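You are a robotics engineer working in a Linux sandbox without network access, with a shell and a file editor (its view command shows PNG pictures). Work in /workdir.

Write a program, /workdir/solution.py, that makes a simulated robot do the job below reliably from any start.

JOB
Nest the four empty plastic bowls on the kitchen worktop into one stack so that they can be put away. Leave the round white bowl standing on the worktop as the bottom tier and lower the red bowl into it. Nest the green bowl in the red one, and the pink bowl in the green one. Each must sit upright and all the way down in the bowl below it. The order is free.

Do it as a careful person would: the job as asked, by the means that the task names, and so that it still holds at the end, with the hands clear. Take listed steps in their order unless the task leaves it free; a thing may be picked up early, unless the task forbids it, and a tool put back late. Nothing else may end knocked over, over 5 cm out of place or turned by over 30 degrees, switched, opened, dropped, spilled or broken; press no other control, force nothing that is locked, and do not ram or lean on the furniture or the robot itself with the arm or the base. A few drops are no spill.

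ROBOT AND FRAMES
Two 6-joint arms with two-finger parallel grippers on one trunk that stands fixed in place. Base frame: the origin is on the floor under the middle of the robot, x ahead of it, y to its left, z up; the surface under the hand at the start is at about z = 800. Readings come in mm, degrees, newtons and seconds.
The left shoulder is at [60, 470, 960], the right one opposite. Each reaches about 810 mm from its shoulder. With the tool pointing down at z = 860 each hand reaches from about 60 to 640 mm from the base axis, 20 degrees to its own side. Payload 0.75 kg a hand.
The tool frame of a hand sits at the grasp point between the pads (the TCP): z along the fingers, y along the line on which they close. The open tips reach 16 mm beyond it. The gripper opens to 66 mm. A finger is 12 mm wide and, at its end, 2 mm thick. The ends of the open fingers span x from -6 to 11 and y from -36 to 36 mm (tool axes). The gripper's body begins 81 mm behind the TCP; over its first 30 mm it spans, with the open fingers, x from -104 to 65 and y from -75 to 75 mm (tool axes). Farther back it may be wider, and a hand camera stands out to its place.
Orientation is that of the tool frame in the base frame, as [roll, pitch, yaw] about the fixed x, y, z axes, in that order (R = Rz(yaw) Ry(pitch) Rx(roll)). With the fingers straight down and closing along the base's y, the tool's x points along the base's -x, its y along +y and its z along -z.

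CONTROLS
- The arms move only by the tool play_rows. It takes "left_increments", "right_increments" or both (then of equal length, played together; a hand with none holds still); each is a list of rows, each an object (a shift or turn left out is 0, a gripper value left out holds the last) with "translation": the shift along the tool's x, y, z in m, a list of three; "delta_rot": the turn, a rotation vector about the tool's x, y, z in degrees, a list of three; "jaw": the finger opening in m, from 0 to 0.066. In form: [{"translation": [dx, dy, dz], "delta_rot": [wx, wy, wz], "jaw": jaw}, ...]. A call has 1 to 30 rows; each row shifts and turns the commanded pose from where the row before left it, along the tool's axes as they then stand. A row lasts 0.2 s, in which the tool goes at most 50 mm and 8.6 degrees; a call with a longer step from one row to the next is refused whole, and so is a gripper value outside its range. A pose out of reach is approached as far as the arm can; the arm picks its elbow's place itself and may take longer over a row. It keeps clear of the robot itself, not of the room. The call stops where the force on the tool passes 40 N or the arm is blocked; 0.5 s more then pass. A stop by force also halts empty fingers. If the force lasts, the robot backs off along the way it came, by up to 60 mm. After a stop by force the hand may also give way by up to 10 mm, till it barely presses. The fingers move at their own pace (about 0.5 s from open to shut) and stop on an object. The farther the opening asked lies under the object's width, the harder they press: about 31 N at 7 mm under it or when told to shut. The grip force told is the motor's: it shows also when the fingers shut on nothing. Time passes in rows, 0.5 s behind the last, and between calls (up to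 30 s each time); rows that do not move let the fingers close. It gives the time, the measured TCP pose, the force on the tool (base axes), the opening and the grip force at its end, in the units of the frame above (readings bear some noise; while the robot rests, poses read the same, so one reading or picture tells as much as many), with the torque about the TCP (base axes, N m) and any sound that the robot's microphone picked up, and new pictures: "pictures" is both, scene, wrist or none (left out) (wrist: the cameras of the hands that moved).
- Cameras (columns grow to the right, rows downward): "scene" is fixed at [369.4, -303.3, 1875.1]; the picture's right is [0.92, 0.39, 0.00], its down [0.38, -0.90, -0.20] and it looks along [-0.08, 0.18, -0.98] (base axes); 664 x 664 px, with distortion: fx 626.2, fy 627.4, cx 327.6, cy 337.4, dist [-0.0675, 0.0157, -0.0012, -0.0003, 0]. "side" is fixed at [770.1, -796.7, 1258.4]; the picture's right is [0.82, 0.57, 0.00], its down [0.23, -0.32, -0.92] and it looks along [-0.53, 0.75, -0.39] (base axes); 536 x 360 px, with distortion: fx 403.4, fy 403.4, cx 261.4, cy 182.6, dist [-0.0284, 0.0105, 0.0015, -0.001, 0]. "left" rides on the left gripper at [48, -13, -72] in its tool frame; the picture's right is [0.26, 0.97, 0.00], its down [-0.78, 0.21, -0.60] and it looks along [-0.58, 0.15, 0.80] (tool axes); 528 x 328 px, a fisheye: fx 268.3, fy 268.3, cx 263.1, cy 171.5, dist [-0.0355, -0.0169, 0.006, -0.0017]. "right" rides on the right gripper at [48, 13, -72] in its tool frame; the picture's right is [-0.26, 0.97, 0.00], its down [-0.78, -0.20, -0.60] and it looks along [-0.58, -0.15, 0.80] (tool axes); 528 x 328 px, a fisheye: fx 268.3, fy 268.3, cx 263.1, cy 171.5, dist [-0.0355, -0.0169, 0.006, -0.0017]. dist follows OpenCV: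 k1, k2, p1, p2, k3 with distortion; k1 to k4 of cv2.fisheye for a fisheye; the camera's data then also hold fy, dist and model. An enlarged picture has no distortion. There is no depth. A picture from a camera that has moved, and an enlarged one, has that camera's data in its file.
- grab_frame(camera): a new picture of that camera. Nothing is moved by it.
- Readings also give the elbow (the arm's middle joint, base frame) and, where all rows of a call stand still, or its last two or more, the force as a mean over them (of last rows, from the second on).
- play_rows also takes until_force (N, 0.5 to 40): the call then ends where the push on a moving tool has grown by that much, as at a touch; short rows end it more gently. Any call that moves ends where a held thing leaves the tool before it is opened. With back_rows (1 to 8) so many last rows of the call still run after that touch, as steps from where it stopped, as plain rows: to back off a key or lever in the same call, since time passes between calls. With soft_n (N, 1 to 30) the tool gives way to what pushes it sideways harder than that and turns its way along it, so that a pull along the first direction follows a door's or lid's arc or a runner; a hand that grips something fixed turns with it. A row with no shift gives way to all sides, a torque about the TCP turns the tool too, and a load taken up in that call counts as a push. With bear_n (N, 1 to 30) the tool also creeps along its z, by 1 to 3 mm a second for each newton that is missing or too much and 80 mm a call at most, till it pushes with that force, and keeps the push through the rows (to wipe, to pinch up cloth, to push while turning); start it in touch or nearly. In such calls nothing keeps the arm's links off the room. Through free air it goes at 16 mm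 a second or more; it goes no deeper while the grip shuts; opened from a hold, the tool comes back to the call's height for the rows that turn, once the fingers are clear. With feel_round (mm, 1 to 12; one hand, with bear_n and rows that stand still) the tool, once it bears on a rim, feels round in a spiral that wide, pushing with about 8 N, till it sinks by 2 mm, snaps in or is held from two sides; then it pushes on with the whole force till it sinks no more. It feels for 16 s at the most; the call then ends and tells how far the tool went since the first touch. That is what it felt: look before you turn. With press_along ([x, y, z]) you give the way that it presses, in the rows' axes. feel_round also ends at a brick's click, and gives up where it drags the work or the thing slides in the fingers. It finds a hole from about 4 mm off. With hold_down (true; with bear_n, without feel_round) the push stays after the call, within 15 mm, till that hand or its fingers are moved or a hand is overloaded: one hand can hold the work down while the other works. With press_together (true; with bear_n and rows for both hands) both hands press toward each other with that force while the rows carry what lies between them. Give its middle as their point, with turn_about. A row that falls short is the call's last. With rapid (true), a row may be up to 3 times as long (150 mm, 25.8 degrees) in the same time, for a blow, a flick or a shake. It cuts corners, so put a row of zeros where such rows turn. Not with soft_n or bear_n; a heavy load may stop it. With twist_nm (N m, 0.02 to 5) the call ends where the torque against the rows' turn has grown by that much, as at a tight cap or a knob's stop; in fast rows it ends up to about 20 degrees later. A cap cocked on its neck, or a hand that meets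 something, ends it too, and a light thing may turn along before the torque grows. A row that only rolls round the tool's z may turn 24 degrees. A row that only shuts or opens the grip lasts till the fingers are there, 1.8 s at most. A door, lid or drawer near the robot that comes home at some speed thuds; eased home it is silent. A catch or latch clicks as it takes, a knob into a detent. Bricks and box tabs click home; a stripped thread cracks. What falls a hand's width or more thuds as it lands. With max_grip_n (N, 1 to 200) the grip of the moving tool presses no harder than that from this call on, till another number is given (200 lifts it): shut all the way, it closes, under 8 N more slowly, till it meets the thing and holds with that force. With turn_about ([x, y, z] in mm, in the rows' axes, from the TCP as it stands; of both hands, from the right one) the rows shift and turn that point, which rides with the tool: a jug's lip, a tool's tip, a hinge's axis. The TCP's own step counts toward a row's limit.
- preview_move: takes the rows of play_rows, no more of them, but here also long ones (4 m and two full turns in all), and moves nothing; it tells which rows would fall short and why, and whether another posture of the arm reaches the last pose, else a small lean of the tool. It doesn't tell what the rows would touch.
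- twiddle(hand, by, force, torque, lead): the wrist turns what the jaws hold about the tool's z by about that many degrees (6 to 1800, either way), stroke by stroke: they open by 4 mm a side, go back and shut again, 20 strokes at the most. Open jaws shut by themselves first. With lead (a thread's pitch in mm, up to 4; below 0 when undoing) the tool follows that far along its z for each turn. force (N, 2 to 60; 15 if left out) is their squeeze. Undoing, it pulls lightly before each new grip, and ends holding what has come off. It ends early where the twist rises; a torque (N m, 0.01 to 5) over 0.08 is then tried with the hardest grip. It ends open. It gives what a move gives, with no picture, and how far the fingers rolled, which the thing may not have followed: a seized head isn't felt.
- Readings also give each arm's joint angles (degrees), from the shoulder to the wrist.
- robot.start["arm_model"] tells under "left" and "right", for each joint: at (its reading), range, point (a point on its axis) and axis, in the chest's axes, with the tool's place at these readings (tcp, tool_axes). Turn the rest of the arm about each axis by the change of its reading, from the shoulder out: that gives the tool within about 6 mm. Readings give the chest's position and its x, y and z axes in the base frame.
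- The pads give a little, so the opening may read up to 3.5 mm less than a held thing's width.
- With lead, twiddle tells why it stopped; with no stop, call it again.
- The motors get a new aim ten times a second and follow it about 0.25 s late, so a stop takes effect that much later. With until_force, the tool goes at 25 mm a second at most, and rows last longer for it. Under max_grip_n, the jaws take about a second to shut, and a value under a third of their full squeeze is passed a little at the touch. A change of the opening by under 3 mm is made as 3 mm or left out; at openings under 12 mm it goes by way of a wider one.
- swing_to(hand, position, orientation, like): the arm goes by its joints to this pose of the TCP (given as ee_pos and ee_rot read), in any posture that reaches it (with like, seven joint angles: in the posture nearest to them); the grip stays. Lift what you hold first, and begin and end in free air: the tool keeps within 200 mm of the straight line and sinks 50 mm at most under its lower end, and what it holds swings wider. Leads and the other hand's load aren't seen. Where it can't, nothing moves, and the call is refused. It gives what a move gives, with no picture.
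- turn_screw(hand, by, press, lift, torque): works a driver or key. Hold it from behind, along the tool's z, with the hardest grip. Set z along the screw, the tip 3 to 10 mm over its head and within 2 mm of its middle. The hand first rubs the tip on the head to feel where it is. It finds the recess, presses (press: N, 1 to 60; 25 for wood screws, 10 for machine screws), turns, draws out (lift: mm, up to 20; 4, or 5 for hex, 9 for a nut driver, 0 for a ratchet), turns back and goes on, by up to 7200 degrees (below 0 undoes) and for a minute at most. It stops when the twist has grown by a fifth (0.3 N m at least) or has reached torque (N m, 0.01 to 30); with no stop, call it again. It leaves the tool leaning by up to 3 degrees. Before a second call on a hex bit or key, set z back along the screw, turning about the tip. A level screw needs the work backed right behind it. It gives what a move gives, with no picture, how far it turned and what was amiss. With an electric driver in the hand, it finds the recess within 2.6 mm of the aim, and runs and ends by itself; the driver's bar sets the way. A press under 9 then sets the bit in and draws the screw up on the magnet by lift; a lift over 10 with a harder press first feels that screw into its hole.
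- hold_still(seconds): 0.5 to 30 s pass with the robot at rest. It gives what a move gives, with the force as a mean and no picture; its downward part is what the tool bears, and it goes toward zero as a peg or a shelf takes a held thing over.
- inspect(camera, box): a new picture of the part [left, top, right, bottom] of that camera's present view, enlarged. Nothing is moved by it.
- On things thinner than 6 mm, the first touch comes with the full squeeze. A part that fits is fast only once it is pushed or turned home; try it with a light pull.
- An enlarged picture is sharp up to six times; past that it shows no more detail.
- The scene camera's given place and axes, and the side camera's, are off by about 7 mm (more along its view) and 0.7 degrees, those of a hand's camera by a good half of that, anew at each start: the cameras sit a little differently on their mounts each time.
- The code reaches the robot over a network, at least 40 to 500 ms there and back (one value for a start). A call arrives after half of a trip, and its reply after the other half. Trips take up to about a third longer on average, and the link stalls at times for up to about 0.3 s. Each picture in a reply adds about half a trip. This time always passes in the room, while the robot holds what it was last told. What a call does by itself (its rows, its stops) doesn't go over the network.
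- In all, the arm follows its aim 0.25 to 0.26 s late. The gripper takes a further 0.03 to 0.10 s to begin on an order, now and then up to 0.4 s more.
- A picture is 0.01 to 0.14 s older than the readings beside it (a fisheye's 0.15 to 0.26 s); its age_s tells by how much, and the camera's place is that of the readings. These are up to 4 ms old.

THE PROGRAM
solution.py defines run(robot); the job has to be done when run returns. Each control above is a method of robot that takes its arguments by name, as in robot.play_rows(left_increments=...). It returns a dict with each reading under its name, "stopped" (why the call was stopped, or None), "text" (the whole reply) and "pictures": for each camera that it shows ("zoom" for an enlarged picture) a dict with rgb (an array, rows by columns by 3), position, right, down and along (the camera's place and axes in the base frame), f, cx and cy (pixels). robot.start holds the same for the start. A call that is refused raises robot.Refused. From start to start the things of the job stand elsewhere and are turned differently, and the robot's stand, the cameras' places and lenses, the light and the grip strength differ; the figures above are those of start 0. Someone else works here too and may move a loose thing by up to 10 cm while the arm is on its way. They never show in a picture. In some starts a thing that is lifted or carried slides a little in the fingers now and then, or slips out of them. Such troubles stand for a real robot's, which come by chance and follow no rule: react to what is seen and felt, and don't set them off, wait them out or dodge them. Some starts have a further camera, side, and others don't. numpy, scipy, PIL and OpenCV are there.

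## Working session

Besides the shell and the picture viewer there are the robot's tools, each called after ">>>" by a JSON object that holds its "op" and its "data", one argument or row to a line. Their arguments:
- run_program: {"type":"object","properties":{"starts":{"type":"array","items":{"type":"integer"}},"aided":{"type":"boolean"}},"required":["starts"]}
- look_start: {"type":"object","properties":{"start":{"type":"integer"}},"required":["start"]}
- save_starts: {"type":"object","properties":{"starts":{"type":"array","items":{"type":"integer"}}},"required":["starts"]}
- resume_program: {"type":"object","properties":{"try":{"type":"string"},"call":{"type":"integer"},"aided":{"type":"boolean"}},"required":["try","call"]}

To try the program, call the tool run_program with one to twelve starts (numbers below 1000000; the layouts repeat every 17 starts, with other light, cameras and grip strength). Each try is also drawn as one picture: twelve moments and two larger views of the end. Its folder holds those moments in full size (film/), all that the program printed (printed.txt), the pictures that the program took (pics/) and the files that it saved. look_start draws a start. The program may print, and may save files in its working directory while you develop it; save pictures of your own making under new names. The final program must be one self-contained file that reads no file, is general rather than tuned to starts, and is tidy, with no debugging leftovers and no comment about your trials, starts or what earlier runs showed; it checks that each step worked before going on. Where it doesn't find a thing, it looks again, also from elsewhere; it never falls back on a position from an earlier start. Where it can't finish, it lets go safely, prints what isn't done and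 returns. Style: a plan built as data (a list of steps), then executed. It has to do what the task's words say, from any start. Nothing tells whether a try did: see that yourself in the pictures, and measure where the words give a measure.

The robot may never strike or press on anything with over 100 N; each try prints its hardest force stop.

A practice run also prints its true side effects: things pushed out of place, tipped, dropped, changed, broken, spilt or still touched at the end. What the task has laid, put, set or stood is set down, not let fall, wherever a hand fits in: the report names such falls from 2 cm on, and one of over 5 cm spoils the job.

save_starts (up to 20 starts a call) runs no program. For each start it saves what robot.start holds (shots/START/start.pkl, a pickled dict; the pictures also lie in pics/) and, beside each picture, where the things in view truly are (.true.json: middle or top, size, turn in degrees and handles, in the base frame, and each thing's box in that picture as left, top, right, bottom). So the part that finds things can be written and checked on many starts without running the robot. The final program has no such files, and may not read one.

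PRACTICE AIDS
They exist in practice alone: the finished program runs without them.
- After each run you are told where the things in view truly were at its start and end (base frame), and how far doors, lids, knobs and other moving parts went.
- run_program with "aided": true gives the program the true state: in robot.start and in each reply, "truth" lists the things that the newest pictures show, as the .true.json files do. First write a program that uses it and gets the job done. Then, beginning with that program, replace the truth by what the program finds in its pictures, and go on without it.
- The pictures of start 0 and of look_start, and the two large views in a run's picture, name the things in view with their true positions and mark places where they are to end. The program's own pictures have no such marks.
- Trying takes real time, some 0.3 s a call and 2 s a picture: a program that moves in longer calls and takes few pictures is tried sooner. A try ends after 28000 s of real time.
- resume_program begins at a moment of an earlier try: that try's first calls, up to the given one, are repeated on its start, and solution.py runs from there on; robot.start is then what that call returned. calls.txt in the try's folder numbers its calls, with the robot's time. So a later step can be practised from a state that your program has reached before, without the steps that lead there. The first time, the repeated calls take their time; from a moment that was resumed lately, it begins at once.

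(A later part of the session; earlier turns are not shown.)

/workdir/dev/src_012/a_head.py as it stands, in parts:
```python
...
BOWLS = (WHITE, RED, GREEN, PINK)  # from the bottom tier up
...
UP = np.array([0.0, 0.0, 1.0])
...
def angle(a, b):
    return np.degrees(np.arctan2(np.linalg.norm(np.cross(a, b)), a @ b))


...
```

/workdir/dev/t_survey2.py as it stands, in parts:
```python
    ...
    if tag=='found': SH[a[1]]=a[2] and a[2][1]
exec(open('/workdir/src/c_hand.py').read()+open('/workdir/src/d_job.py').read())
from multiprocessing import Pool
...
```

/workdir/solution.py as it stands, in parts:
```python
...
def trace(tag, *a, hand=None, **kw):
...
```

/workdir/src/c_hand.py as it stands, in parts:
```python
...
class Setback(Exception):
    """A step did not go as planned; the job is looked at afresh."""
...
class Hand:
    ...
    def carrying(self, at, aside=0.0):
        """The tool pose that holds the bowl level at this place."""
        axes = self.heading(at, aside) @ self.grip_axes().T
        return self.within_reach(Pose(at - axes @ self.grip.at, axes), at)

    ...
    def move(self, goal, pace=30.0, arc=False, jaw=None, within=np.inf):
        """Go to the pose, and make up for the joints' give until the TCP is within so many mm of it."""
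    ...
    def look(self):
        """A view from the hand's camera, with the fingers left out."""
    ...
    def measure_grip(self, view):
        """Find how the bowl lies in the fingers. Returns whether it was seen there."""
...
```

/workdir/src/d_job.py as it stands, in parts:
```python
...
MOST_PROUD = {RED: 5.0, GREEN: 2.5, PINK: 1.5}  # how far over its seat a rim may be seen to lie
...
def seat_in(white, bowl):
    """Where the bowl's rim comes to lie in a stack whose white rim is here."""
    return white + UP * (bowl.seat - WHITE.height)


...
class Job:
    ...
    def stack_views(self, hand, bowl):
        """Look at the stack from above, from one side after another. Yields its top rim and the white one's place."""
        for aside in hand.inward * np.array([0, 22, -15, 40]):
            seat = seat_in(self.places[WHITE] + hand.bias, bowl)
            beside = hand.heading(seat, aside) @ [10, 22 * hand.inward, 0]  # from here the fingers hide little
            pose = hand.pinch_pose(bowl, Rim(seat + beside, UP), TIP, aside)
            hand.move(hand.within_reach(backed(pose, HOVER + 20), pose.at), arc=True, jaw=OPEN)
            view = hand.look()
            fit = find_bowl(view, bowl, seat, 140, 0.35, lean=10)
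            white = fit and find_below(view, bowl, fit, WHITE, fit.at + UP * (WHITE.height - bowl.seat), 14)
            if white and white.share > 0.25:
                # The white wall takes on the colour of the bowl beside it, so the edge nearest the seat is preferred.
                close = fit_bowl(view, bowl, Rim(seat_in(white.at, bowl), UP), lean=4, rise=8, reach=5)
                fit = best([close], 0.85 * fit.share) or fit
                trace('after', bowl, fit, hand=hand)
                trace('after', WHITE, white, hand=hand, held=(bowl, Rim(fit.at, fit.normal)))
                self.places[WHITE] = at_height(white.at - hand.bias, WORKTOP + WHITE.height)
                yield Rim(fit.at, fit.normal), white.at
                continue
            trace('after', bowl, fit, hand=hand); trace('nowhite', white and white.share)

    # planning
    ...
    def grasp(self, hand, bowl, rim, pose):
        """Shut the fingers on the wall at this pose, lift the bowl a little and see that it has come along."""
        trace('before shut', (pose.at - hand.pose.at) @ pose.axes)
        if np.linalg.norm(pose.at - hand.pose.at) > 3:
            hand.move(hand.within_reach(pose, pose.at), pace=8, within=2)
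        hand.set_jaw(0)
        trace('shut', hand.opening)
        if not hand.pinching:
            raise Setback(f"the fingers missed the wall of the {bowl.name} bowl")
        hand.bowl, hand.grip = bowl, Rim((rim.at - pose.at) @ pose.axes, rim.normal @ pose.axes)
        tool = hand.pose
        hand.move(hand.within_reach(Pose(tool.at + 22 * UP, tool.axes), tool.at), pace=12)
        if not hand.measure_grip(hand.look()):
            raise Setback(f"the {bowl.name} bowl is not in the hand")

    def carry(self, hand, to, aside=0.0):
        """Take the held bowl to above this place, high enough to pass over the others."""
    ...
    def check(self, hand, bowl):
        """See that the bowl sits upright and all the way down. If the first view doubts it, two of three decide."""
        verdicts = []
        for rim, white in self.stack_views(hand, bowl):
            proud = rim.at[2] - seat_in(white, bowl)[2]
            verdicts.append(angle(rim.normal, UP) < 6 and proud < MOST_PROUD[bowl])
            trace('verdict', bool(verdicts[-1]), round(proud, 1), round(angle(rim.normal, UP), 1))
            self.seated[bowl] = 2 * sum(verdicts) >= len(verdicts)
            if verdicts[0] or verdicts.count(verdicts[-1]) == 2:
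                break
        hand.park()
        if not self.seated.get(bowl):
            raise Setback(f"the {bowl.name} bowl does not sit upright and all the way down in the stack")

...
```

```bash
cd /workdir && python3 - <<'EOF'
p='src/d_job.py'; s=open(p).read()
s=s.replace('''            hand.measure_grip(hand.look())
            hand.move(hand.carrying(spot''','''            hand.measure_grip(hand.look())
            if not hand.pinching:
                raise Setback(f"the {bowl.name} bowl is no longer in the hand")
            hand.move(hand.carrying(spot''')
s=s.replace('''        verdicts = []
        for rim, white in self.stack_views(hand, bowl):
            proud = rim.at[2] - seat_in(white, bowl)[2]
            verdicts.append(angle(rim.normal, UP) < 6 and proud < MOST_PROUD[bowl])
''','''        on_high_bowl = not all(self.seated.get(lower) for lower in BOWLS[:BOWLS.index(bowl)])
        verdicts = []
        for rim, white in self.stack_views(hand, bowl):
            proud = rim.at[2] - seat_in(white, bowl)[2]
            verdicts.append(angle(rim.normal, UP) < 6 and proud < MOST_PROUD[bowl] + (2.5 if on_high_bowl else 0))
''')
s=s.replace('''                continue
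            trace('after', bowl, fit, hand=hand); trace('nowhite', white and white.share)
''','')
s=s.replace('''            if white and white.share > 0.25:
''','''            trace('view', aside, fit and round(fit.share, 2), white and round(white.share, 2))
            if white and white.share > 0.25:
''')
open(p,'w').write(s)
EOF
cat > dev/final.sh <<'EOF'
#!/bin/bash
cd /workdir; cat src/a_head.py src/b_vision.py src/c_hand.py src/d_job.py | grep -v '^ *trace(' > solution.py; python3 -m py_compile solution.py; grep -n trace solution.py; awk 'length>120{print FILENAME": "FNR": "length}' solution.py; wc -l solution.py
EOF
chmod +x dev/final.sh; dev/final.sh; python3 -m pyflakes solution.py 2>&1 | head; sed -n '/- the job/,$p' solution.py
```

```text
solution.py: 269: 121
941 solution.py
python3.13: No module named pyflakes
# ---------------------------------------------------------------- the job

HOVER = 110.0  # the hand looks at a bowl from this far back along the fingers
HEADROOM = 26.0  # between a carried bowl and the rims that it passes over
TIP_FLOOR = 64.0  # in the stack, the fingertips go little lower than this over the worktop
LAST_WAY = 20.0  # at most so much of its way into the stack a bowl slides down the opening fingers
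REACH = 712.0  # from the shoulder to a bowl that the hand still holds level with ease
LEANING = 25.0  # a bowl can be picked up this much farther away
SIDES = (0, 15, -15, 30, -30, 45, -45)  # where a wall can be pinched, from the side toward the shoulder
MOST_PROUD = {RED: 5.0, GREEN: 2.5, PINK: 1.5}  # how far over its seat a rim may be seen to lie
RESEATS = 3
ROUNDS = 12

Step = namedtuple("Step", "action hand bowl spot", defaults=[None])


class OutOfSight(Setback):
    """A bowl was not found from any lookout."""


def seat_in(white, bowl):
    """Where the bowl's rim comes to lie in a stack whose white rim is here."""
    return white + UP * (bowl.seat - WHITE.height)


def locate(view, hand, bowl):
    """The bowl's place, and the white one's if it is in that, from a hand's view or (with no hand) from overhead."""
    if hand:
        near, span, bias, looseness = hand.pose.at, 330, hand.bias, dict(lean=6, rise=15, reach=14)
    else:
        near, span, bias, looseness = np.array([450.0, 0, 0]), 650, 0, dict(lean=1, rise=2, reach=6)
    fit = best([find_bowl(view, bowl, at_height(near, WORKTOP + height), span, 0.5, **looseness)
                for height in sorted({bowl.height, bowl.seat})], 0.5)
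    fits = {bowl: fit} if fit else {}
    if fit and bowl is not WHITE:
        white = find_below(view, bowl, fit, WHITE, at_height(fit.at, WORKTOP + WHITE.height), looseness["reach"])
        if white and white.share > 0.3 and apart(white.at, fit.at) < 30:
            fits[WHITE] = white
    return {found: at_height(rim.at - bias, WORKTOP + found.height) for found, rim in fits.items()}


class Job:
    def __init__(self, robot):
        self.robot = robot
        self.hands = [Hand(robot, side) for side in HANDS]
        self.places = {}  # of the white bowl and the loose ones, as the overhead camera has them
        self.top = WHITE  # the uppermost bowl in the stack
        self.seated = {WHITE: True}  # for the nested bowls that were checked: whether they sit as they should
        self.reseats = Counter()
        self.corners = 0.0  # the bearing of the corners of the bowls in the stack
        self.row = {}  # where the bowls stood at first: along there the worktop is known to be sound

    # finding things

    def overhead(self):
        return View(self.robot.grab_frame(camera="scene")["pictures"]["scene"])

    def lookouts(self):
        """Views of the worktop, each with the hand that took it: from overhead first, then from the hands."""
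        yield self.overhead(), None
        for hand in self.hands:
            for bearing in (60, 35, 10, -15):
                hand.hover(bearing, 500, WORKTOP + 200)
                yield hand.look(), hand
            hand.park()
            yield self.overhead(), None

    def survey(self):
        """Find the stack and the bowls that are not yet in it."""
        places, top = {}, self.top
        for view, hand in self.lookouts():
            for bowl in reversed(BOWLS):
                if bowl not in places:
                    places.update(locate(view, hand, bowl))
            if WHITE in places:
                top = [bowl for bowl in BOWLS if bowl in places and apart(places[bowl], places[WHITE]) < 30][-1]
            wanted = (WHITE, *BOWLS[BOWLS.index(top) + 1:])
            missing = [f"the {bowl.name} bowl" for bowl in wanted if bowl not in places]
            if not missing:
                break
        else:
            raise OutOfSight("not in sight: " + ", ".join(missing))
        for hand in self.hands:
            hand.park()
        self.places, self.top = {bowl: places[bowl] for bowl in wanted}, top
        self.row = {**self.places, **self.row}

    def refind_stack(self, hand):
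        """Look from overhead for a stack that is no longer where it was."""
        view = self.overhead()
        view.hide(outline(view, hand.bowl, Rim(hand.held.at - hand.bias, UP))[0], 2)
        fit = find_bowl(view, self.top, seat_in(self.places[WHITE], self.top), 150, 0.25, lean=1, rise=2, reach=6)
        if not fit:
            raise Setback("the stack is not in sight")
        self.places[WHITE] = at_height(fit.at, WORKTOP + WHITE.height)

    def sight(self, hand, bowl, expected):
        """The bowl's rim as the hand's camera sees it. An upright bowl also shows the hand the true vertical."""
        fit = find_bowl(hand.look(), bowl, expected, 140, 0.35, lean=3 if hand.levelled else 8)
        if not fit:
            raise Setback(f"the {hand.side} hand does not see the {bowl.name} bowl")
        if abs(fit.at[2] - expected[2]) > 35 or angle(fit.normal, UP) > 35:
            raise Setback(f"the {bowl.name} bowl does not stand upright on the worktop")
        if angle(fit.normal, UP) < (4 if hand.levelled else 12):
            return hand.level_by(fit)
        return Rim(fit.at, fit.normal)

    def stack_under(self, view, hand, white, reach):
        """Where the white rim is under the held bowl; where it fades into a light ground, the top bowl tells it."""
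        for lower in (WHITE, self.top):
            guess = seat_in(white, lower)
            fit = find_below(view, hand.bowl, hand.held, lower, guess, reach)
            if fit:
                return white + fit.at - guess
        return None

    def stack_views(self, hand, bowl):
        """Look at the stack from above, from one side after another. Yields its top rim and the white one's place."""
        for aside in hand.inward * np.array([0, 22, -15, 40]):
            seat = seat_in(self.places[WHITE] + hand.bias, bowl)
            beside = hand.heading(seat, aside) @ [10, 22 * hand.inward, 0]  # from here the fingers hide little
            pose = hand.pinch_pose(bowl, Rim(seat + beside, UP), TIP, aside)
            hand.move(hand.within_reach(backed(pose, HOVER + 20), pose.at), arc=True, jaw=OPEN)
            view = hand.look()
            fit = find_bowl(view, bowl, seat, 140, 0.35, lean=10)
            white = fit and find_below(view, bowl, fit, WHITE, fit.at + UP * (WHITE.height - bowl.seat), 14)
            if white and white.share > 0.25:
                # The white wall takes on the colour of the bowl beside it, so the edge nearest the seat is preferred.
                close = fit_bowl(view, bowl, Rim(seat_in(white.at, bowl), UP), lean=4, rise=8, reach=5)
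                fit = best([close], 0.85 * fit.share) or fit
                self.places[WHITE] = at_height(white.at - hand.bias, WORKTOP + WHITE.height)
                yield Rim(fit.at, fit.normal), white.at

    # planning

    def room(self, point, bowl, gone=()):
        """How far the point is from the nearest bowl other than this one."""
        return min(apart(point, at) - other.radius
                   for other, at in self.places.items() if other is not bowl and other not in gone)

    def free_spots(self, bowl, gone=()):
        """Places along the row of bowls where this one can stand clear of the others."""
        xs, ys, _ = np.transpose(list(self.row.values()))
        spots = [np.array([xs.min(), y, WORKTOP + bowl.height]) for y in np.arange(ys.min(), ys.max() + 4, 4.0)]
        return [spot for spot in spots if self.room(spot, bowl, gone) > bowl.radius + 22]

    def route(self, bowl):
        """The steps that bring a loose bowl into the stack: by one hand, or passed on by way of the worktop."""
        at, stack = self.places[bowl], self.places[WHITE]

        def strain(hand, start, end):
            return max(hand.distance(start) - LEANING, hand.distance(end))

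        hand = min(self.hands, key=lambda hand: strain(hand, at, stack))
        direct = strain(hand, at, stack)
        giver, taker = (min(self.hands, key=lambda hand: hand.distance(end)) for end in (at, stack))
        spots = self.free_spots(bowl, gone=BOWLS[1:BOWLS.index(bowl)])
        relays = [max(strain(giver, at, spot), strain(taker, spot, stack)) for spot in spots]
        steps = []
        if direct > REACH and min(relays, default=direct) < direct - 20:
            hand = taker
            steps = [Step(self.pick, giver, bowl), Step(self.set_down, giver, bowl, spots[np.argmin(relays)])]
        return steps + [Step(self.pick, hand, bowl), Step(self.nest, hand, bowl), Step(self.check, hand, bowl)]

    def plan(self):
        """The steps that are still to do."""
        hand = min(self.hands, key=lambda hand: hand.distance(self.places[WHITE]))
        steps = []
        if self.top not in self.seated:
            steps = [Step(self.check, hand, self.top)]
        elif not self.seated[self.top] and self.reseats[self.top] < RESEATS:
            steps = [Step(action, hand, self.top) for action in (self.loosen, self.nest, self.check)]
        for bowl in BOWLS[BOWLS.index(self.top) + 1:]:
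            steps += self.route(bowl)
        return steps

    # parts of steps

    def grasp(self, hand, bowl, rim, pose):
        """Shut the fingers on the wall at this pose, lift the bowl a little and see that it has come along."""
        if np.linalg.norm(pose.at - hand.pose.at) > 3:
            hand.move(hand.within_reach(pose, pose.at), pace=8, within=2)
        hand.set_jaw(0)
        if not hand.pinching:
            raise Setback(f"the fingers missed the wall of the {bowl.name} bowl")
        hand.bowl, hand.grip = bowl, Rim((rim.at - pose.at) @ pose.axes, rim.normal @ pose.axes)
        tool = hand.pose
        hand.move(hand.within_reach(Pose(tool.at + 22 * UP, tool.axes), tool.at), pace=12)
        if not hand.measure_grip(hand.look()):
            raise Setback(f"the {bowl.name} bowl is not in the hand")

    def carry(self, hand, to, aside=0.0):
        """Take the held bowl to above this place, high enough to pass over the others."""
        height = WORKTOP + hand.bias[2] + WHITE.height + HEADROOM + hand.bowl.height
        if hand.held.at[2] < height - 10:
            hand.move(hand.carrying(at_height(hand.held.at, height)), pace=20, within=8)
        hand.move(hand.carrying(at_height(to, height), aside), pace=25, within=6)

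    def let_go(self, hand, opening):
        hand.set_jaw(opening)
        hand.bowl = None
        hand.back_out(48)

    # the steps

    def pick(self, hand, bowl):
        """Pinch a loose bowl's wall and lift it, looking on the way down and starting anew if it has been moved."""
        listed = self.places[bowl]
        rim, stage = Rim(listed + hand.bias, UP), 0

        def finger_room(aside):
            at = self.places[bowl]
            return min(self.room(at - hand.heading(at, aside)[:, 0] * (bowl.radius + 35), bowl), 34)

        for attempt in range(12):
            aside = max(SIDES, key=finger_room)
            pose = hand.pinch_pose(bowl, rim, GRIP_DEPTH, aside)
            goal = hand.within_reach(backed(pose, (HOVER + 12, GRIP_DEPTH + 29, 0)[stage]), pose.at)
            if stage:
                hand.move(goal, pace=15, jaw=32, within=3)
            else:
                hand.move(goal, arc=True, jaw=OPEN)
            expected, rim = rim, self.sight(hand, bowl, rim.at)
            if apart(rim.at, expected.at) > (45, 18, 10)[stage]:
                if stage:
                    hand.back_out(60)
                self.places[bowl], stage = at_height(rim.at - hand.bias, listed[2]), 0
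            elif stage < 2:
                stage += 1
            else:
                break
        else:
            raise Setback(f"the {bowl.name} bowl does not stay where it is")
        if attempt == 2:
            hand.bias = rim.at - listed
        self.grasp(hand, bowl, rim, hand.pinch_pose(bowl, rim, GRIP_DEPTH, aside))

    def loosen(self, hand, bowl):
        """Lift a badly seated bowl a little, by the part of its wall that stands highest out of the stack."""
        self.reseats[bowl] += 1
        rim, white = next(self.stack_views(hand, bowl), (None, None))
        if not rim:
            raise Setback(f"the {bowl.name} bowl is not in the stack")
        aside = max(SIDES, key=lambda aside: hand.heading(rim.at, aside)[:, 0] @ rim.normal - abs(aside) / 2000)
        free_wall = hand.pinch_pose(bowl, rim, TIP, aside).at[2] - white[2]
        if free_wall < 5:
            self.reseats[bowl] = RESEATS
            raise Setback(f"the {bowl.name} bowl lies too deep in the stack to be pinched again")
        depth = np.clip(free_wall, 10, TIP)
        pose = hand.pinch_pose(bowl, rim, depth, aside)
        hand.move(hand.within_reach(backed(pose, depth + 20), pose.at), pace=15, jaw=16, within=3)
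        fit = best([fit_bowl(hand.look(), bowl, rim, lean=2, rise=3, reach=10, rim_only=True)], 0.2)
        if not fit:
            raise Setback(f"the {hand.side} hand does not see the {bowl.name} bowl")
        self.grasp(hand, bowl, fit, hand.pinch_pose(bowl, fit, depth, aside))
        self.top = BOWLS[BOWLS.index(bowl) - 1]
        self.places[WHITE] = at_height(hand.held.at - hand.bias, WORKTOP + WHITE.height)
        # It is put back turned: by half a flat at first, and by less each further time.
        self.corners = hand.bearing(fit.at) + aside + hand.corner() - hand.twist() + FLAT / (1 + self.reseats[bowl])

    def nest(self, hand, bowl):
        """Lower the held bowl into the stack, looking on the way down and starting anew if that has been moved."""
        white, origin, aside = self.places[WHITE] + hand.bias, hand.held.at, 0.0
        stage = 0 if bowl in self.places else 1
        for _ in range(12):
            corner = hand.bearing(white) + hand.corner() + aside
            if self.top is WHITE:
                self.corners = corner
            aside += (self.corners - corner + FLAT / 2) % FLAT - FLAT / 2
            if stage:
                seat = seat_in(white, bowl)
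                tips = backed(hand.carrying(seat, aside), -TIP).at[2] - (white[2] - WHITE.height)
                gap = np.clip(TIP_FLOOR - tips, 4, LAST_WAY) + (18 if stage == 1 else 0)
                hand.move(hand.carrying(seat + UP * gap, aside), pace=10, within=3)
            else:
                self.carry(hand, white, aside)
            view = hand.look()
            if stage < 2 and not hand.measure_grip(view):
                raise Setback(f"the {bowl.name} bowl is no longer in the hand")
            seen = self.stack_under(view, hand, white, 14 if stage else 30)
            if seen is None:
                self.carry(hand, origin)
                self.refind_stack(hand)
                white, stage = self.places[WHITE] + hand.bias, 0
                continue
            moved, white = apart(seen, white), seen
            self.places[WHITE] = at_height(white - hand.bias, WORKTOP + WHITE.height)
            if moved > (20, 10, 7)[stage]:
                stage = 0
            elif stage < 2:
                stage += 1
            else:
                break
        else:
            raise Setback("the stack does not stay where it is")
        self.let_go(hand, WHITE.radius - bowl.radius)
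        self.top = bowl
        self.places.pop(bowl, None)
        self.seated.pop(bowl, None)

    def set_down(self, hand, bowl, spot):
        self.carry(hand, spot + hand.bias)
        for gap in (25, 1):
            hand.measure_grip(hand.look())
            if not hand.pinching:
                raise Setback(f"the {bowl.name} bowl is no longer in the hand")
            hand.move(hand.carrying(spot + hand.bias + UP * gap), pace=10, within=3)
        self.let_go(hand, 30)
        self.places[bowl] = spot
        hand.park()

    def check(self, hand, bowl):
        """See that the bowl sits upright and all the way down. If the first view doubts it, two of three decide."""
        on_high_bowl = not all(self.seated.get(lower) for lower in BOWLS[:BOWLS.index(bowl)])
        verdicts = []
        for rim, white in self.stack_views(hand, bowl):
            proud = rim.at[2] - seat_in(white, bowl)[2]
            verdicts.append(angle(rim.normal, UP) < 6 and proud < MOST_PROUD[bowl] + (2.5 if on_high_bowl else 0))
            self.seated[bowl] = 2 * sum(verdicts) >= len(verdicts)
            if verdicts[0] or verdicts.count(verdicts[-1]) == 2:
                break
        hand.park()
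        if not self.seated.get(bowl):
            raise Setback(f"the {bowl.name} bowl does not sit upright and all the way down in the stack")

    # the whole

    def free_hands(self):
        """Put down what is held, and draw both hands back."""
        for hand in self.hands:
            if hand.bowl and hand.pinching:
                spots = self.free_spots(hand.bowl) or [self.row[hand.bowl]]
                spot = min(spots, key=lambda spot: apart(spot, hand.held.at) + hand.distance(spot))
                self.set_down(hand, hand.bowl, spot)
            hand.bowl = None
            if hand.pose.at[2] < WORKTOP + 140:
                hand.set_jaw(max(hand.opening, 12))
                hand.back_out(70)
            hand.park()
            if not hand.levelled:
                hand.look()  # over the deck the fingers' outline shows well, and with it the camera's place

    def work(self):
        """Survey, plan and execute until nothing is left to do, afresh after each setback."""
        searches = 0
        for _ in range(ROUNDS):
            try:
                self.free_hands()
                self.survey()
                steps = self.plan()
                if not steps:
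                    return
                for action, hand, bowl, spot in steps:
                    action(hand, bowl) if spot is None else action(hand, bowl, spot)
            except (Setback, self.robot.Refused) as setback:
                print(f"Setback: {setback}")
                searches = searches + 1 if isinstance(setback, OutOfSight) else 0
                if searches == 2:
                    break
        for _ in range(3):
            try:
                return self.free_hands()
            except (Setback, self.robot.Refused) as setback:
                print(f"Setback: {setback}")

    def report(self):
        nested = BOWLS[:BOWLS.index(self.top) + 1]
        faults = [f"the {bowl.name} bowl is not in the stack" for bowl in BOWLS if bowl not in nested]
        faults += [f"the {bowl.name} bowl was not seen to sit upright and all the way down"
                   for bowl in nested if not self.seated.get(bowl)]
        print("Not done: " + "; ".join(faults) if faults else "The four bowls are nested.")


def run(robot):
    job = Job(robot)
    job.work()
    job.report()
```

```bash
cd /workdir && cat dev/final.sh && wc -l solution.py && sed -n 1,330p solution.py
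```

```text
#!/bin/bash
cd /workdir; cat src/a_head.py src/b_vision.py src/c_hand.py src/d_job.py | grep -v '^ *trace(' > solution.py; python3 -m py_compile solution.py; grep -n trace solution.py; awk 'length>120{print FILENAME": "FNR": "length}' solution.py; wc -l solution.py
941 solution.py
"""Nest the red, green and pink bowls in the white one.

Each bowl is pinched by its wall, carried level, lowered into the stack and let go just above its
seat. The overhead camera tells roughly where the bowls are. The last centimetres are steered by the
hand's own camera, which measures the bowls relative to the fingers, so that the errors of the arm's
readings cancel. Units are mm and degrees; a bowl's place is the middle of its rim.
"""
import copy
from collections import Counter, namedtuple

import cv2
import numpy as np
from scipy.spatial.transform import Rotation

Bowl = namedtuple("Bowl", "name radius height seat")  # seat: its rim over the worktop when nested
WHITE = Bowl("white", 85.0, 71.0, 71.0)
RED = Bowl("red", 75.0, 59.0, 64.0)
GREEN = Bowl("green", 70.0, 56.0, 65.0)
PINK = Bowl("pink", 72.0, 61.0, 78.5)
BOWLS = (WHITE, RED, GREEN, PINK)  # from the bottom tier up
PROFILE = ((1.0, 0.0), (0.79, 0.56), (0.42, 1.0))  # (share of the radius, share of the height below the rim)

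WALL_SLOPE = 21.5  # of the wall under the rim, from the vertical
FLAT = 36.0  # the walls have ten flats, and a bowl sinks deepest where its flats lie on those below
PINCH_RADIUS = 0.925  # share of the rim's radius at which the pads meet

WORKTOP = 800.0
UP = np.array([0.0, 0.0, 1.0])
HANDS = ("left", "right")

Pose = namedtuple("Pose", "at axes")
Rim = namedtuple("Rim", "at normal")
Fit = namedtuple("Fit", "at normal share seen")  # the shares of the outline that are confirmed and can be seen


def unit(v):
    return v / np.linalg.norm(v, axis=-1, keepdims=True)


def flat(v):
    return np.array([v[0], v[1], 0.0])


def at_height(point, height):
    return flat(point) + height * UP


def apart(a, b):
    """The distance between two points as seen from above."""
    return np.linalg.norm(flat(a - b))


def turn(rotvec):
    return Rotation.from_rotvec(rotvec, degrees=True).as_matrix()


def turn_between(before, after):
    """The rotation vector that takes one set of axes to the other, in the first."""
    return Rotation.from_matrix(before.T @ after).as_rotvec(degrees=True)


def angle(a, b):
    return np.degrees(np.arctan2(np.linalg.norm(np.cross(a, b)), a @ b))


def ramp(x, zero, one):
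    return np.clip((x - zero) / (one - zero), 0.0, 1.0)


def across(normal):
    """Two unit vectors at right angles to the normal and to each other."""
    first = unit(np.cross(normal, np.eye(3)[np.abs(normal).argmin()]))
    return first, np.cross(normal, first)


# ---------------------------------------------------------------- seeing

def sample(image, pixels):
    pixels = np.asarray(pixels, np.float32)
    return cv2.remap(image, pixels[..., 0], pixels[..., 1], cv2.INTER_LINEAR)


def balanced(rgb):
    """The picture with the cast of its greyish parts set to that of mildly warm light."""
    _, saturation, value = np.moveaxis(cv2.cvtColor(rgb, cv2.COLOR_RGB2HSV), -1, 0)
    cast = rgb[(saturation < 0.5) & (value > 0.15) & (value < 0.97)].sum(0) + 1
    gains = np.array([1.08, 1.0, 0.93]) * cast.mean() / cast
    return (rgb * np.where(rgb > 0.98, gains.max(), gains)).astype(np.float32)


class View:
    """A picture with its camera's pose, and the pixels that can be trusted to show the room."""

    def __init__(self, picture, pose=None):
        self.picture = picture
        self.pose = pose or Pose(np.array(picture["position"], float),
                                 np.column_stack([picture["right"], picture["down"], picture["along"]]))
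        self.rgb = picture["rgb"].astype(np.float32) / 255
        self.clear = np.zeros(self.rgb.shape[:2], np.float32)
        self.clear[1:-1, 1:-1] = 1
        self.hsv = cv2.cvtColor(cv2.GaussianBlur(balanced(self.rgb), (0, 0), 0.7), cv2.COLOR_RGB2HSV)

    def project(self, points):
        picture = self.picture
        x, y, z = np.moveaxis((points - self.pose.at) @ self.pose.axes, -1, 0)
        k = picture.get("dist")
        if picture.get("model") == "fisheye":
            r = np.hypot(x, y) + 1e-9
            t = np.minimum(np.arctan2(r, z), 1.5)
            scale = t * (1 + k[0] * t ** 2 + k[1] * t ** 4 + k[2] * t ** 6 + k[3] * t ** 8) / r
            u, v = x * scale, y * scale
        else:
            u, v = x / np.maximum(z, 1.0), y / np.maximum(z, 1.0)
            if k is not None:
                r2 = np.minimum(u * u + v * v, 2.0)
                radial = 1 + k[0] * r2 + k[1] * r2 ** 2 + k[4] * r2 ** 3
                u, v = (u * radial + 2 * k[2] * u * v + k[3] * (r2 + 2 * u * u),
                        v * radial + 2 * k[3] * u * v + k[2] * (r2 + 2 * v * v))
        return np.stack([picture["cx"] + picture["f"] * u,
                         picture["cy"] + picture.get("fy", picture["f"]) * v], -1)

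    def hide(self, points, margin):
        """Leave out the pixels behind the convex body through these points."""
        hull = cv2.convexHull(np.round(self.project(points)).astype(np.int32))
        cv2.fillPoly(self.clear, [hull], 0)
        cv2.polylines(self.clear, [hull], True, 0, 2 * margin)

    def likeness(self, bowl):
        """How well each pixel matches the bowl's colour, from 0 to 1."""
        hue, saturation, value = np.moveaxis(self.hsv, -1, 0)
        hue = (hue + 180) % 360 - 180
        if bowl is WHITE:
            match = ramp(value * (1 - saturation), 0.12, 0.6) * ramp(saturation, 0.6, 0.4)
        else:
            hues, saturations = {"red": ((-7, -2, 8, 13), (0.4, 0.7)),
                                 "green": ((52, 66, 105, 125), (0.35, 0.6)),
                                 "pink": ((-75, -62, -6, -1), (0.15, 0.4))}[bowl.name]
            strength = np.maximum(ramp(saturation, *saturations) * ramp(value, 0.08, 0.25),
                                  ramp(saturation * value, 0.17, 0.35))
            match = ramp(hue, hues[0], hues[1]) * ramp(hue, hues[3], hues[2]) * strength
        return match.astype(np.float32)


def circle(rim, radius, count):
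    a = np.linspace(0, 2 * np.pi, count, endpoint=False)[:, None]
    first, second = across(rim.normal)
    return rim.at + radius * (np.cos(a) * first + np.sin(a) * second)


def outline(view, bowl, rim, count=120):
    """Points on the bowl's silhouette, their outward directions in the picture, and which lie on the rim."""
    rings = np.vstack([circle(Rim(rim.at - rim.normal * down * bowl.height, rim.normal), share * bowl.radius - 0.4, 96)
                       for share, down in PROFILE])
    toward = unit(rim.at - view.pose.at)
    rays = rings - view.pose.at
    depth = np.maximum(rays @ toward, 1.0)
    plane = rays @ np.column_stack(across(toward)) / depth[:, None]
    hull = cv2.convexHull((1000 * plane).astype(np.float32), returnPoints=False).ravel()
    hull = np.append(hull, hull[0])
    way = np.append(0, np.cumsum(np.linalg.norm(np.diff(unit(rays[hull]), axis=0), axis=1)))
    stops = np.linspace(0, way[-1], count, endpoint=False)
    points = np.column_stack([np.interp(stops, way, rings[hull, i]) for i in range(3)])
    pixels = view.project(points)
    outward = unit((np.roll(pixels, 1, 0) - np.roll(pixels, -1, 0))[:, ::-1] * [1, -1] + 1e-9)
    outward *= np.sign(((pixels - view.project(rim.at)) * outward).sum())
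    return points, outward, (rim.at - points) @ rim.normal < 1.0


def find_edges(view, likeness, pixels, outward, reach):
    """For each pixel, how far outward the bowl's colour ends, and whether such an edge is there."""
    steps = np.arange(-reach - 4, reach + 4.1, 0.5)
    lines = pixels[:, None] + steps[:, None] * outward[:, None]
    match, colour = sample(likeness, lines), sample(view.rgb, lines)
    kernel = np.array([[1.0] * 7 + [0] * 3 + [-1.0] * 7], np.float32) / 7
    drop = cv2.filter2D(match, -1, kernel)[:, 8:-8]
    drop *= cv2.erode(sample(view.clear, lines), np.ones((1, 13)))[:, 8:-8] > 0.99
    best = (drop * (1 - 0.3 * np.abs(steps[8:-8]) / reach)).argmax(1)
    rows = np.arange(len(pixels))
    window = colour[rows[:, None], best[:, None] + np.arange(17)]
    change = window[:, :4].mean(1) - window[:, -4:].mean(1)
    slope = np.maximum(-np.diff(np.einsum("nkc,nc->nk", window, change), axis=1), 0)[:, 2:-2]
    slope = np.maximum(slope - 0.4 * slope.max(1, keepdims=True), 0) + 1e-9
    shift = slope @ (np.arange(12) - 5.5) * 0.5 / slope.sum(1)
    return steps[best + 8] + shift, drop[rows, best] > 0.22


def stepped(rim, axes, step):
    return Rim(rim.at + step[:3], turn(step[3] * axes[0] + step[4] * axes[1]) @ rim.normal)


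def pinch_faults(bowl, pads, rim):
    """By how much the rim misses the pads' centre line, and by how much it lies farther in than their point."""
    along = pads.axes[:, 2]
    way = (rim.at - pads.at) @ rim.normal / (along @ rim.normal)
    return np.array([np.linalg.norm(pads.at + way * along - rim.at) - PINCH_RADIUS * bowl.radius, max(-way, 0)])


def fit_bowl(view, bowl, guess, lean, rise=50.0, reach=14, rim_only=False, pinch=None):
    """Fit the bowl's silhouette to the picture, or only its rim where the wall may be covered.

    The guess's normal is believed to within lean degrees and its height to within rise mm. pinch is
    the pose of pads that hold the wall. Returns None if too little of the outline is found.
    """
    likeness = view.likeness(bowl)
    at, normal = guess.at, guess.normal
    for width in (reach, reach, reach / 2, reach / 2, 5, 4, 3, 3):
        points, outward, on_rim = outline(view, bowl, Rim(at, normal))
        pixels = view.project(points)
        offsets, found = find_edges(view, likeness, pixels, outward, max(round(width), 3))
        if found.sum() < 12:
            return None
        axes = across(normal)
        motions = list(np.eye(3)) + [np.radians(np.cross(axis, points - at)) for axis in axes]
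        slopes = np.column_stack([((view.project(points + m) - pixels) * outward).sum(1) for m in motions])
        beliefs = [np.r_[0, 0, 0, [np.cross(axis, normal) @ e for axis in axes]] / lean for e in across(guess.normal)]
        misses = [-np.degrees(normal @ e) / lean for e in across(guess.normal)]
        looseness = np.array([50.0, 50.0, rise])
        beliefs = np.vstack([beliefs, np.eye(3, 5) / looseness[:, None]])
        misses = np.r_[misses, (guess.at - at) / looseness]
        if rim_only:
            found &= on_rim
        if pinch:
            faults, *changed = (pinch_faults(bowl, pinch, stepped(Rim(at, normal), axes, step))
                                for step in 0.01 * np.eye(6, 5, -1))
            beliefs = np.vstack([beliefs, (changed - faults).T / 0.01])
            misses = np.append(misses, -faults)
        step = np.zeros(5)
        for scale in np.geomspace(width, max(width / 6, 0.8), 6):
            weights = found * np.where(on_rim, 0.5, 0.1) / (1 + ((offsets - slopes @ step) / scale) ** 2) ** 2
            information = slopes.T @ (weights[:, None] * slopes) + beliefs.T @ beliefs
            step = np.linalg.solve(information, slopes.T @ (weights * offsets) + beliefs.T @ misses)
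        at, normal = stepped(Rim(at, normal), axes, step)
    confirmed = found & (np.abs(offsets - slopes @ step) < np.where(on_rim, 1.5, 3.0))
    blending = sample(likeness, (pixels + 4 * outward)[None])[0] > 0.7
    in_view = sample(view.clear, pixels[None])[0] > 0.99
    return Fit(at, normal, confirmed.mean(), (in_view & (confirmed | ~blending)).mean())


def search(view, bowl, rim, span, count=3):
    """The places within span of the rim's, at its height, where a disc of the bowl's colour and size shows."""
    cell = 3.0
    reach = np.arange(-span - 1.3 * bowl.radius, span + 1.3 * bowl.radius, cell)
    first, second = across(rim.normal)
    grid = rim.at + reach[:, None, None] * first + reach[None, :, None] * second
    pixels = view.project(grid)
    clear = sample(view.clear, pixels)
    match = sample(view.likeness(bowl), pixels) * clear
    half = int(1.3 * bowl.radius / cell)
    distance = np.hypot(*np.mgrid[-half:half + 1, -half:half + 1]) * cell / bowl.radius

    def mean_in(inner, outer):
        ring = ((distance > inner) & (distance < outer)).astype(np.float32)
        ring /= ring.sum()
        seen = cv2.filter2D(clear, -1, ring, borderType=cv2.BORDER_CONSTANT)
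        return cv2.filter2D(match, -1, ring, borderType=cv2.BORDER_CONSTANT) / (seen + 0.05), seen

    (inside, seen), (outside, _) = mean_in(0.84, 0.98), mean_in(1.04, 1.2)
    score = (inside - outside) * ramp(seen, 0.1, 0.3) * (np.linalg.norm(grid - rim.at, axis=-1) <= span)
    places = []
    while len(places) < count and score.max() > 0.12:
        at = grid[np.unravel_index(score.argmax(), score.shape)]
        places.append(Rim(at, rim.normal))
        score[np.linalg.norm(grid - at, axis=-1) < 0.6 * bowl.radius] = 0
    return places


def finger_body(opening):
    """Convex pieces that enclose the two fingers, in the tool frame."""
    sections = ((17, -2, 9, 4), (-32, -19, 19, 23), (-36, -22, 25, 28), (-70, -26, 25, 28))  # z, x from, x to, thickness
    corners = [np.array([(x, y, z) for x in (low, high) for y in (0, thick)]) for z, low, high, thick in sections]
    share = np.linspace(0, 1, 6)[:, None, None]
    return [((a + share * (b - a)).reshape(-1, 3) + [0, opening / 2, 0]) * [1, side, 1]
            for a, b in zip(corners, corners[1:]) for side in (1, -1)]


def mount_error(view, opening):
    """How far a hand camera sits from its stated place, from the outline of the open fingers.

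    The view is posed in the tool frame.
    """
    edges = (((-1.0, 0.1, 16), (-13.9, 3.6, -20), (-1, -1, 0), 20),  # from, to, outward, samples
             ((8.2, 3.8, 16), (16.0, 17.4, -20), (1, 1, 0), 20),
             ((-0.2, 0.1, 16), (7.4, 0.1, 16), (0, -1, 0.3), 8))
    shade = np.sqrt(255 * view.hsv[..., 2] + 4)
    error = np.zeros(3)
    for span, cell, gap in ((15, 1.0, 2.0), (1.0, 0.25, 1.2)):
        line = np.arange(-span, span + cell / 2, cell)
        trials = error + np.stack(np.meshgrid(line, line, line), -1).reshape(-1, 3)
        score = 0
        for side in ([1, 1, 1], [1, -1, 1]):
            for start, end, away, count in edges:
                points = (np.linspace(start, end, count + 2)[1:-1] + [0, opening / 2, 0]) * side
                pixels = view.project(points)
                normal = unit(np.gradient(pixels, axis=0)[:, ::-1] * [1, -1])
                normal *= np.sign(((view.project(points + np.multiply(away, side)) - pixels) * normal).sum())
                pixels = view.project(points - trials[:, None])
                step = sample(shade, pixels + gap * normal) - sample(shade, pixels - gap * normal)
                score = score + np.clip(step, 0, 4).sum(1)
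        error = trials[np.argmax(score)]
    return error


def best(fits, share):
    """The fit that the picture confirms most, if it confirms at least this share of the outline."""
    return max((fit for fit in fits if fit and fit.share >= share), key=lambda fit: fit.share, default=None)


def find_bowl(view, bowl, near, span, share, **looseness):
    """Fit the bowl where it is expected, unless the picture clearly favours another place within span."""
    expected = best([fit_bowl(view, bowl, Rim(near, UP), **looseness)], share)
    others = [fit_bowl(view, bowl, rim, **looseness) for rim in search(view, bowl, Rim(near, UP), span)]
    return best(others, 1.2 * expected.share if expected else share) or expected


def find_below(view, bowl, rim, lower, guess, reach):
    """Fit what shows of the lower bowl beside another that is in or over it."""
    view = copy.copy(view)
    view.clear = view.clear.copy()
    view.hide(outline(view, bowl, rim)[0], 2)
    fit = fit_bowl(view, lower, Rim(guess, UP), lean=0.7, rise=4, reach=reach)
    return fit if fit and fit.share > max(0.09, 0.45 * fit.seen) else None


# ---------------------------------------------------------------- moving

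OPEN = 66.0
TIP = 16.0  # from the TCP to the fingertips
PADS_X = 3.0  # the pads' centre line in the tool frame
GRIP_DEPTH = 28.0  # of the fingertips, from the rim down the wall
WRIST_SPARE = 14.0  # the wrist stays this far inside the arm's full stretch
```

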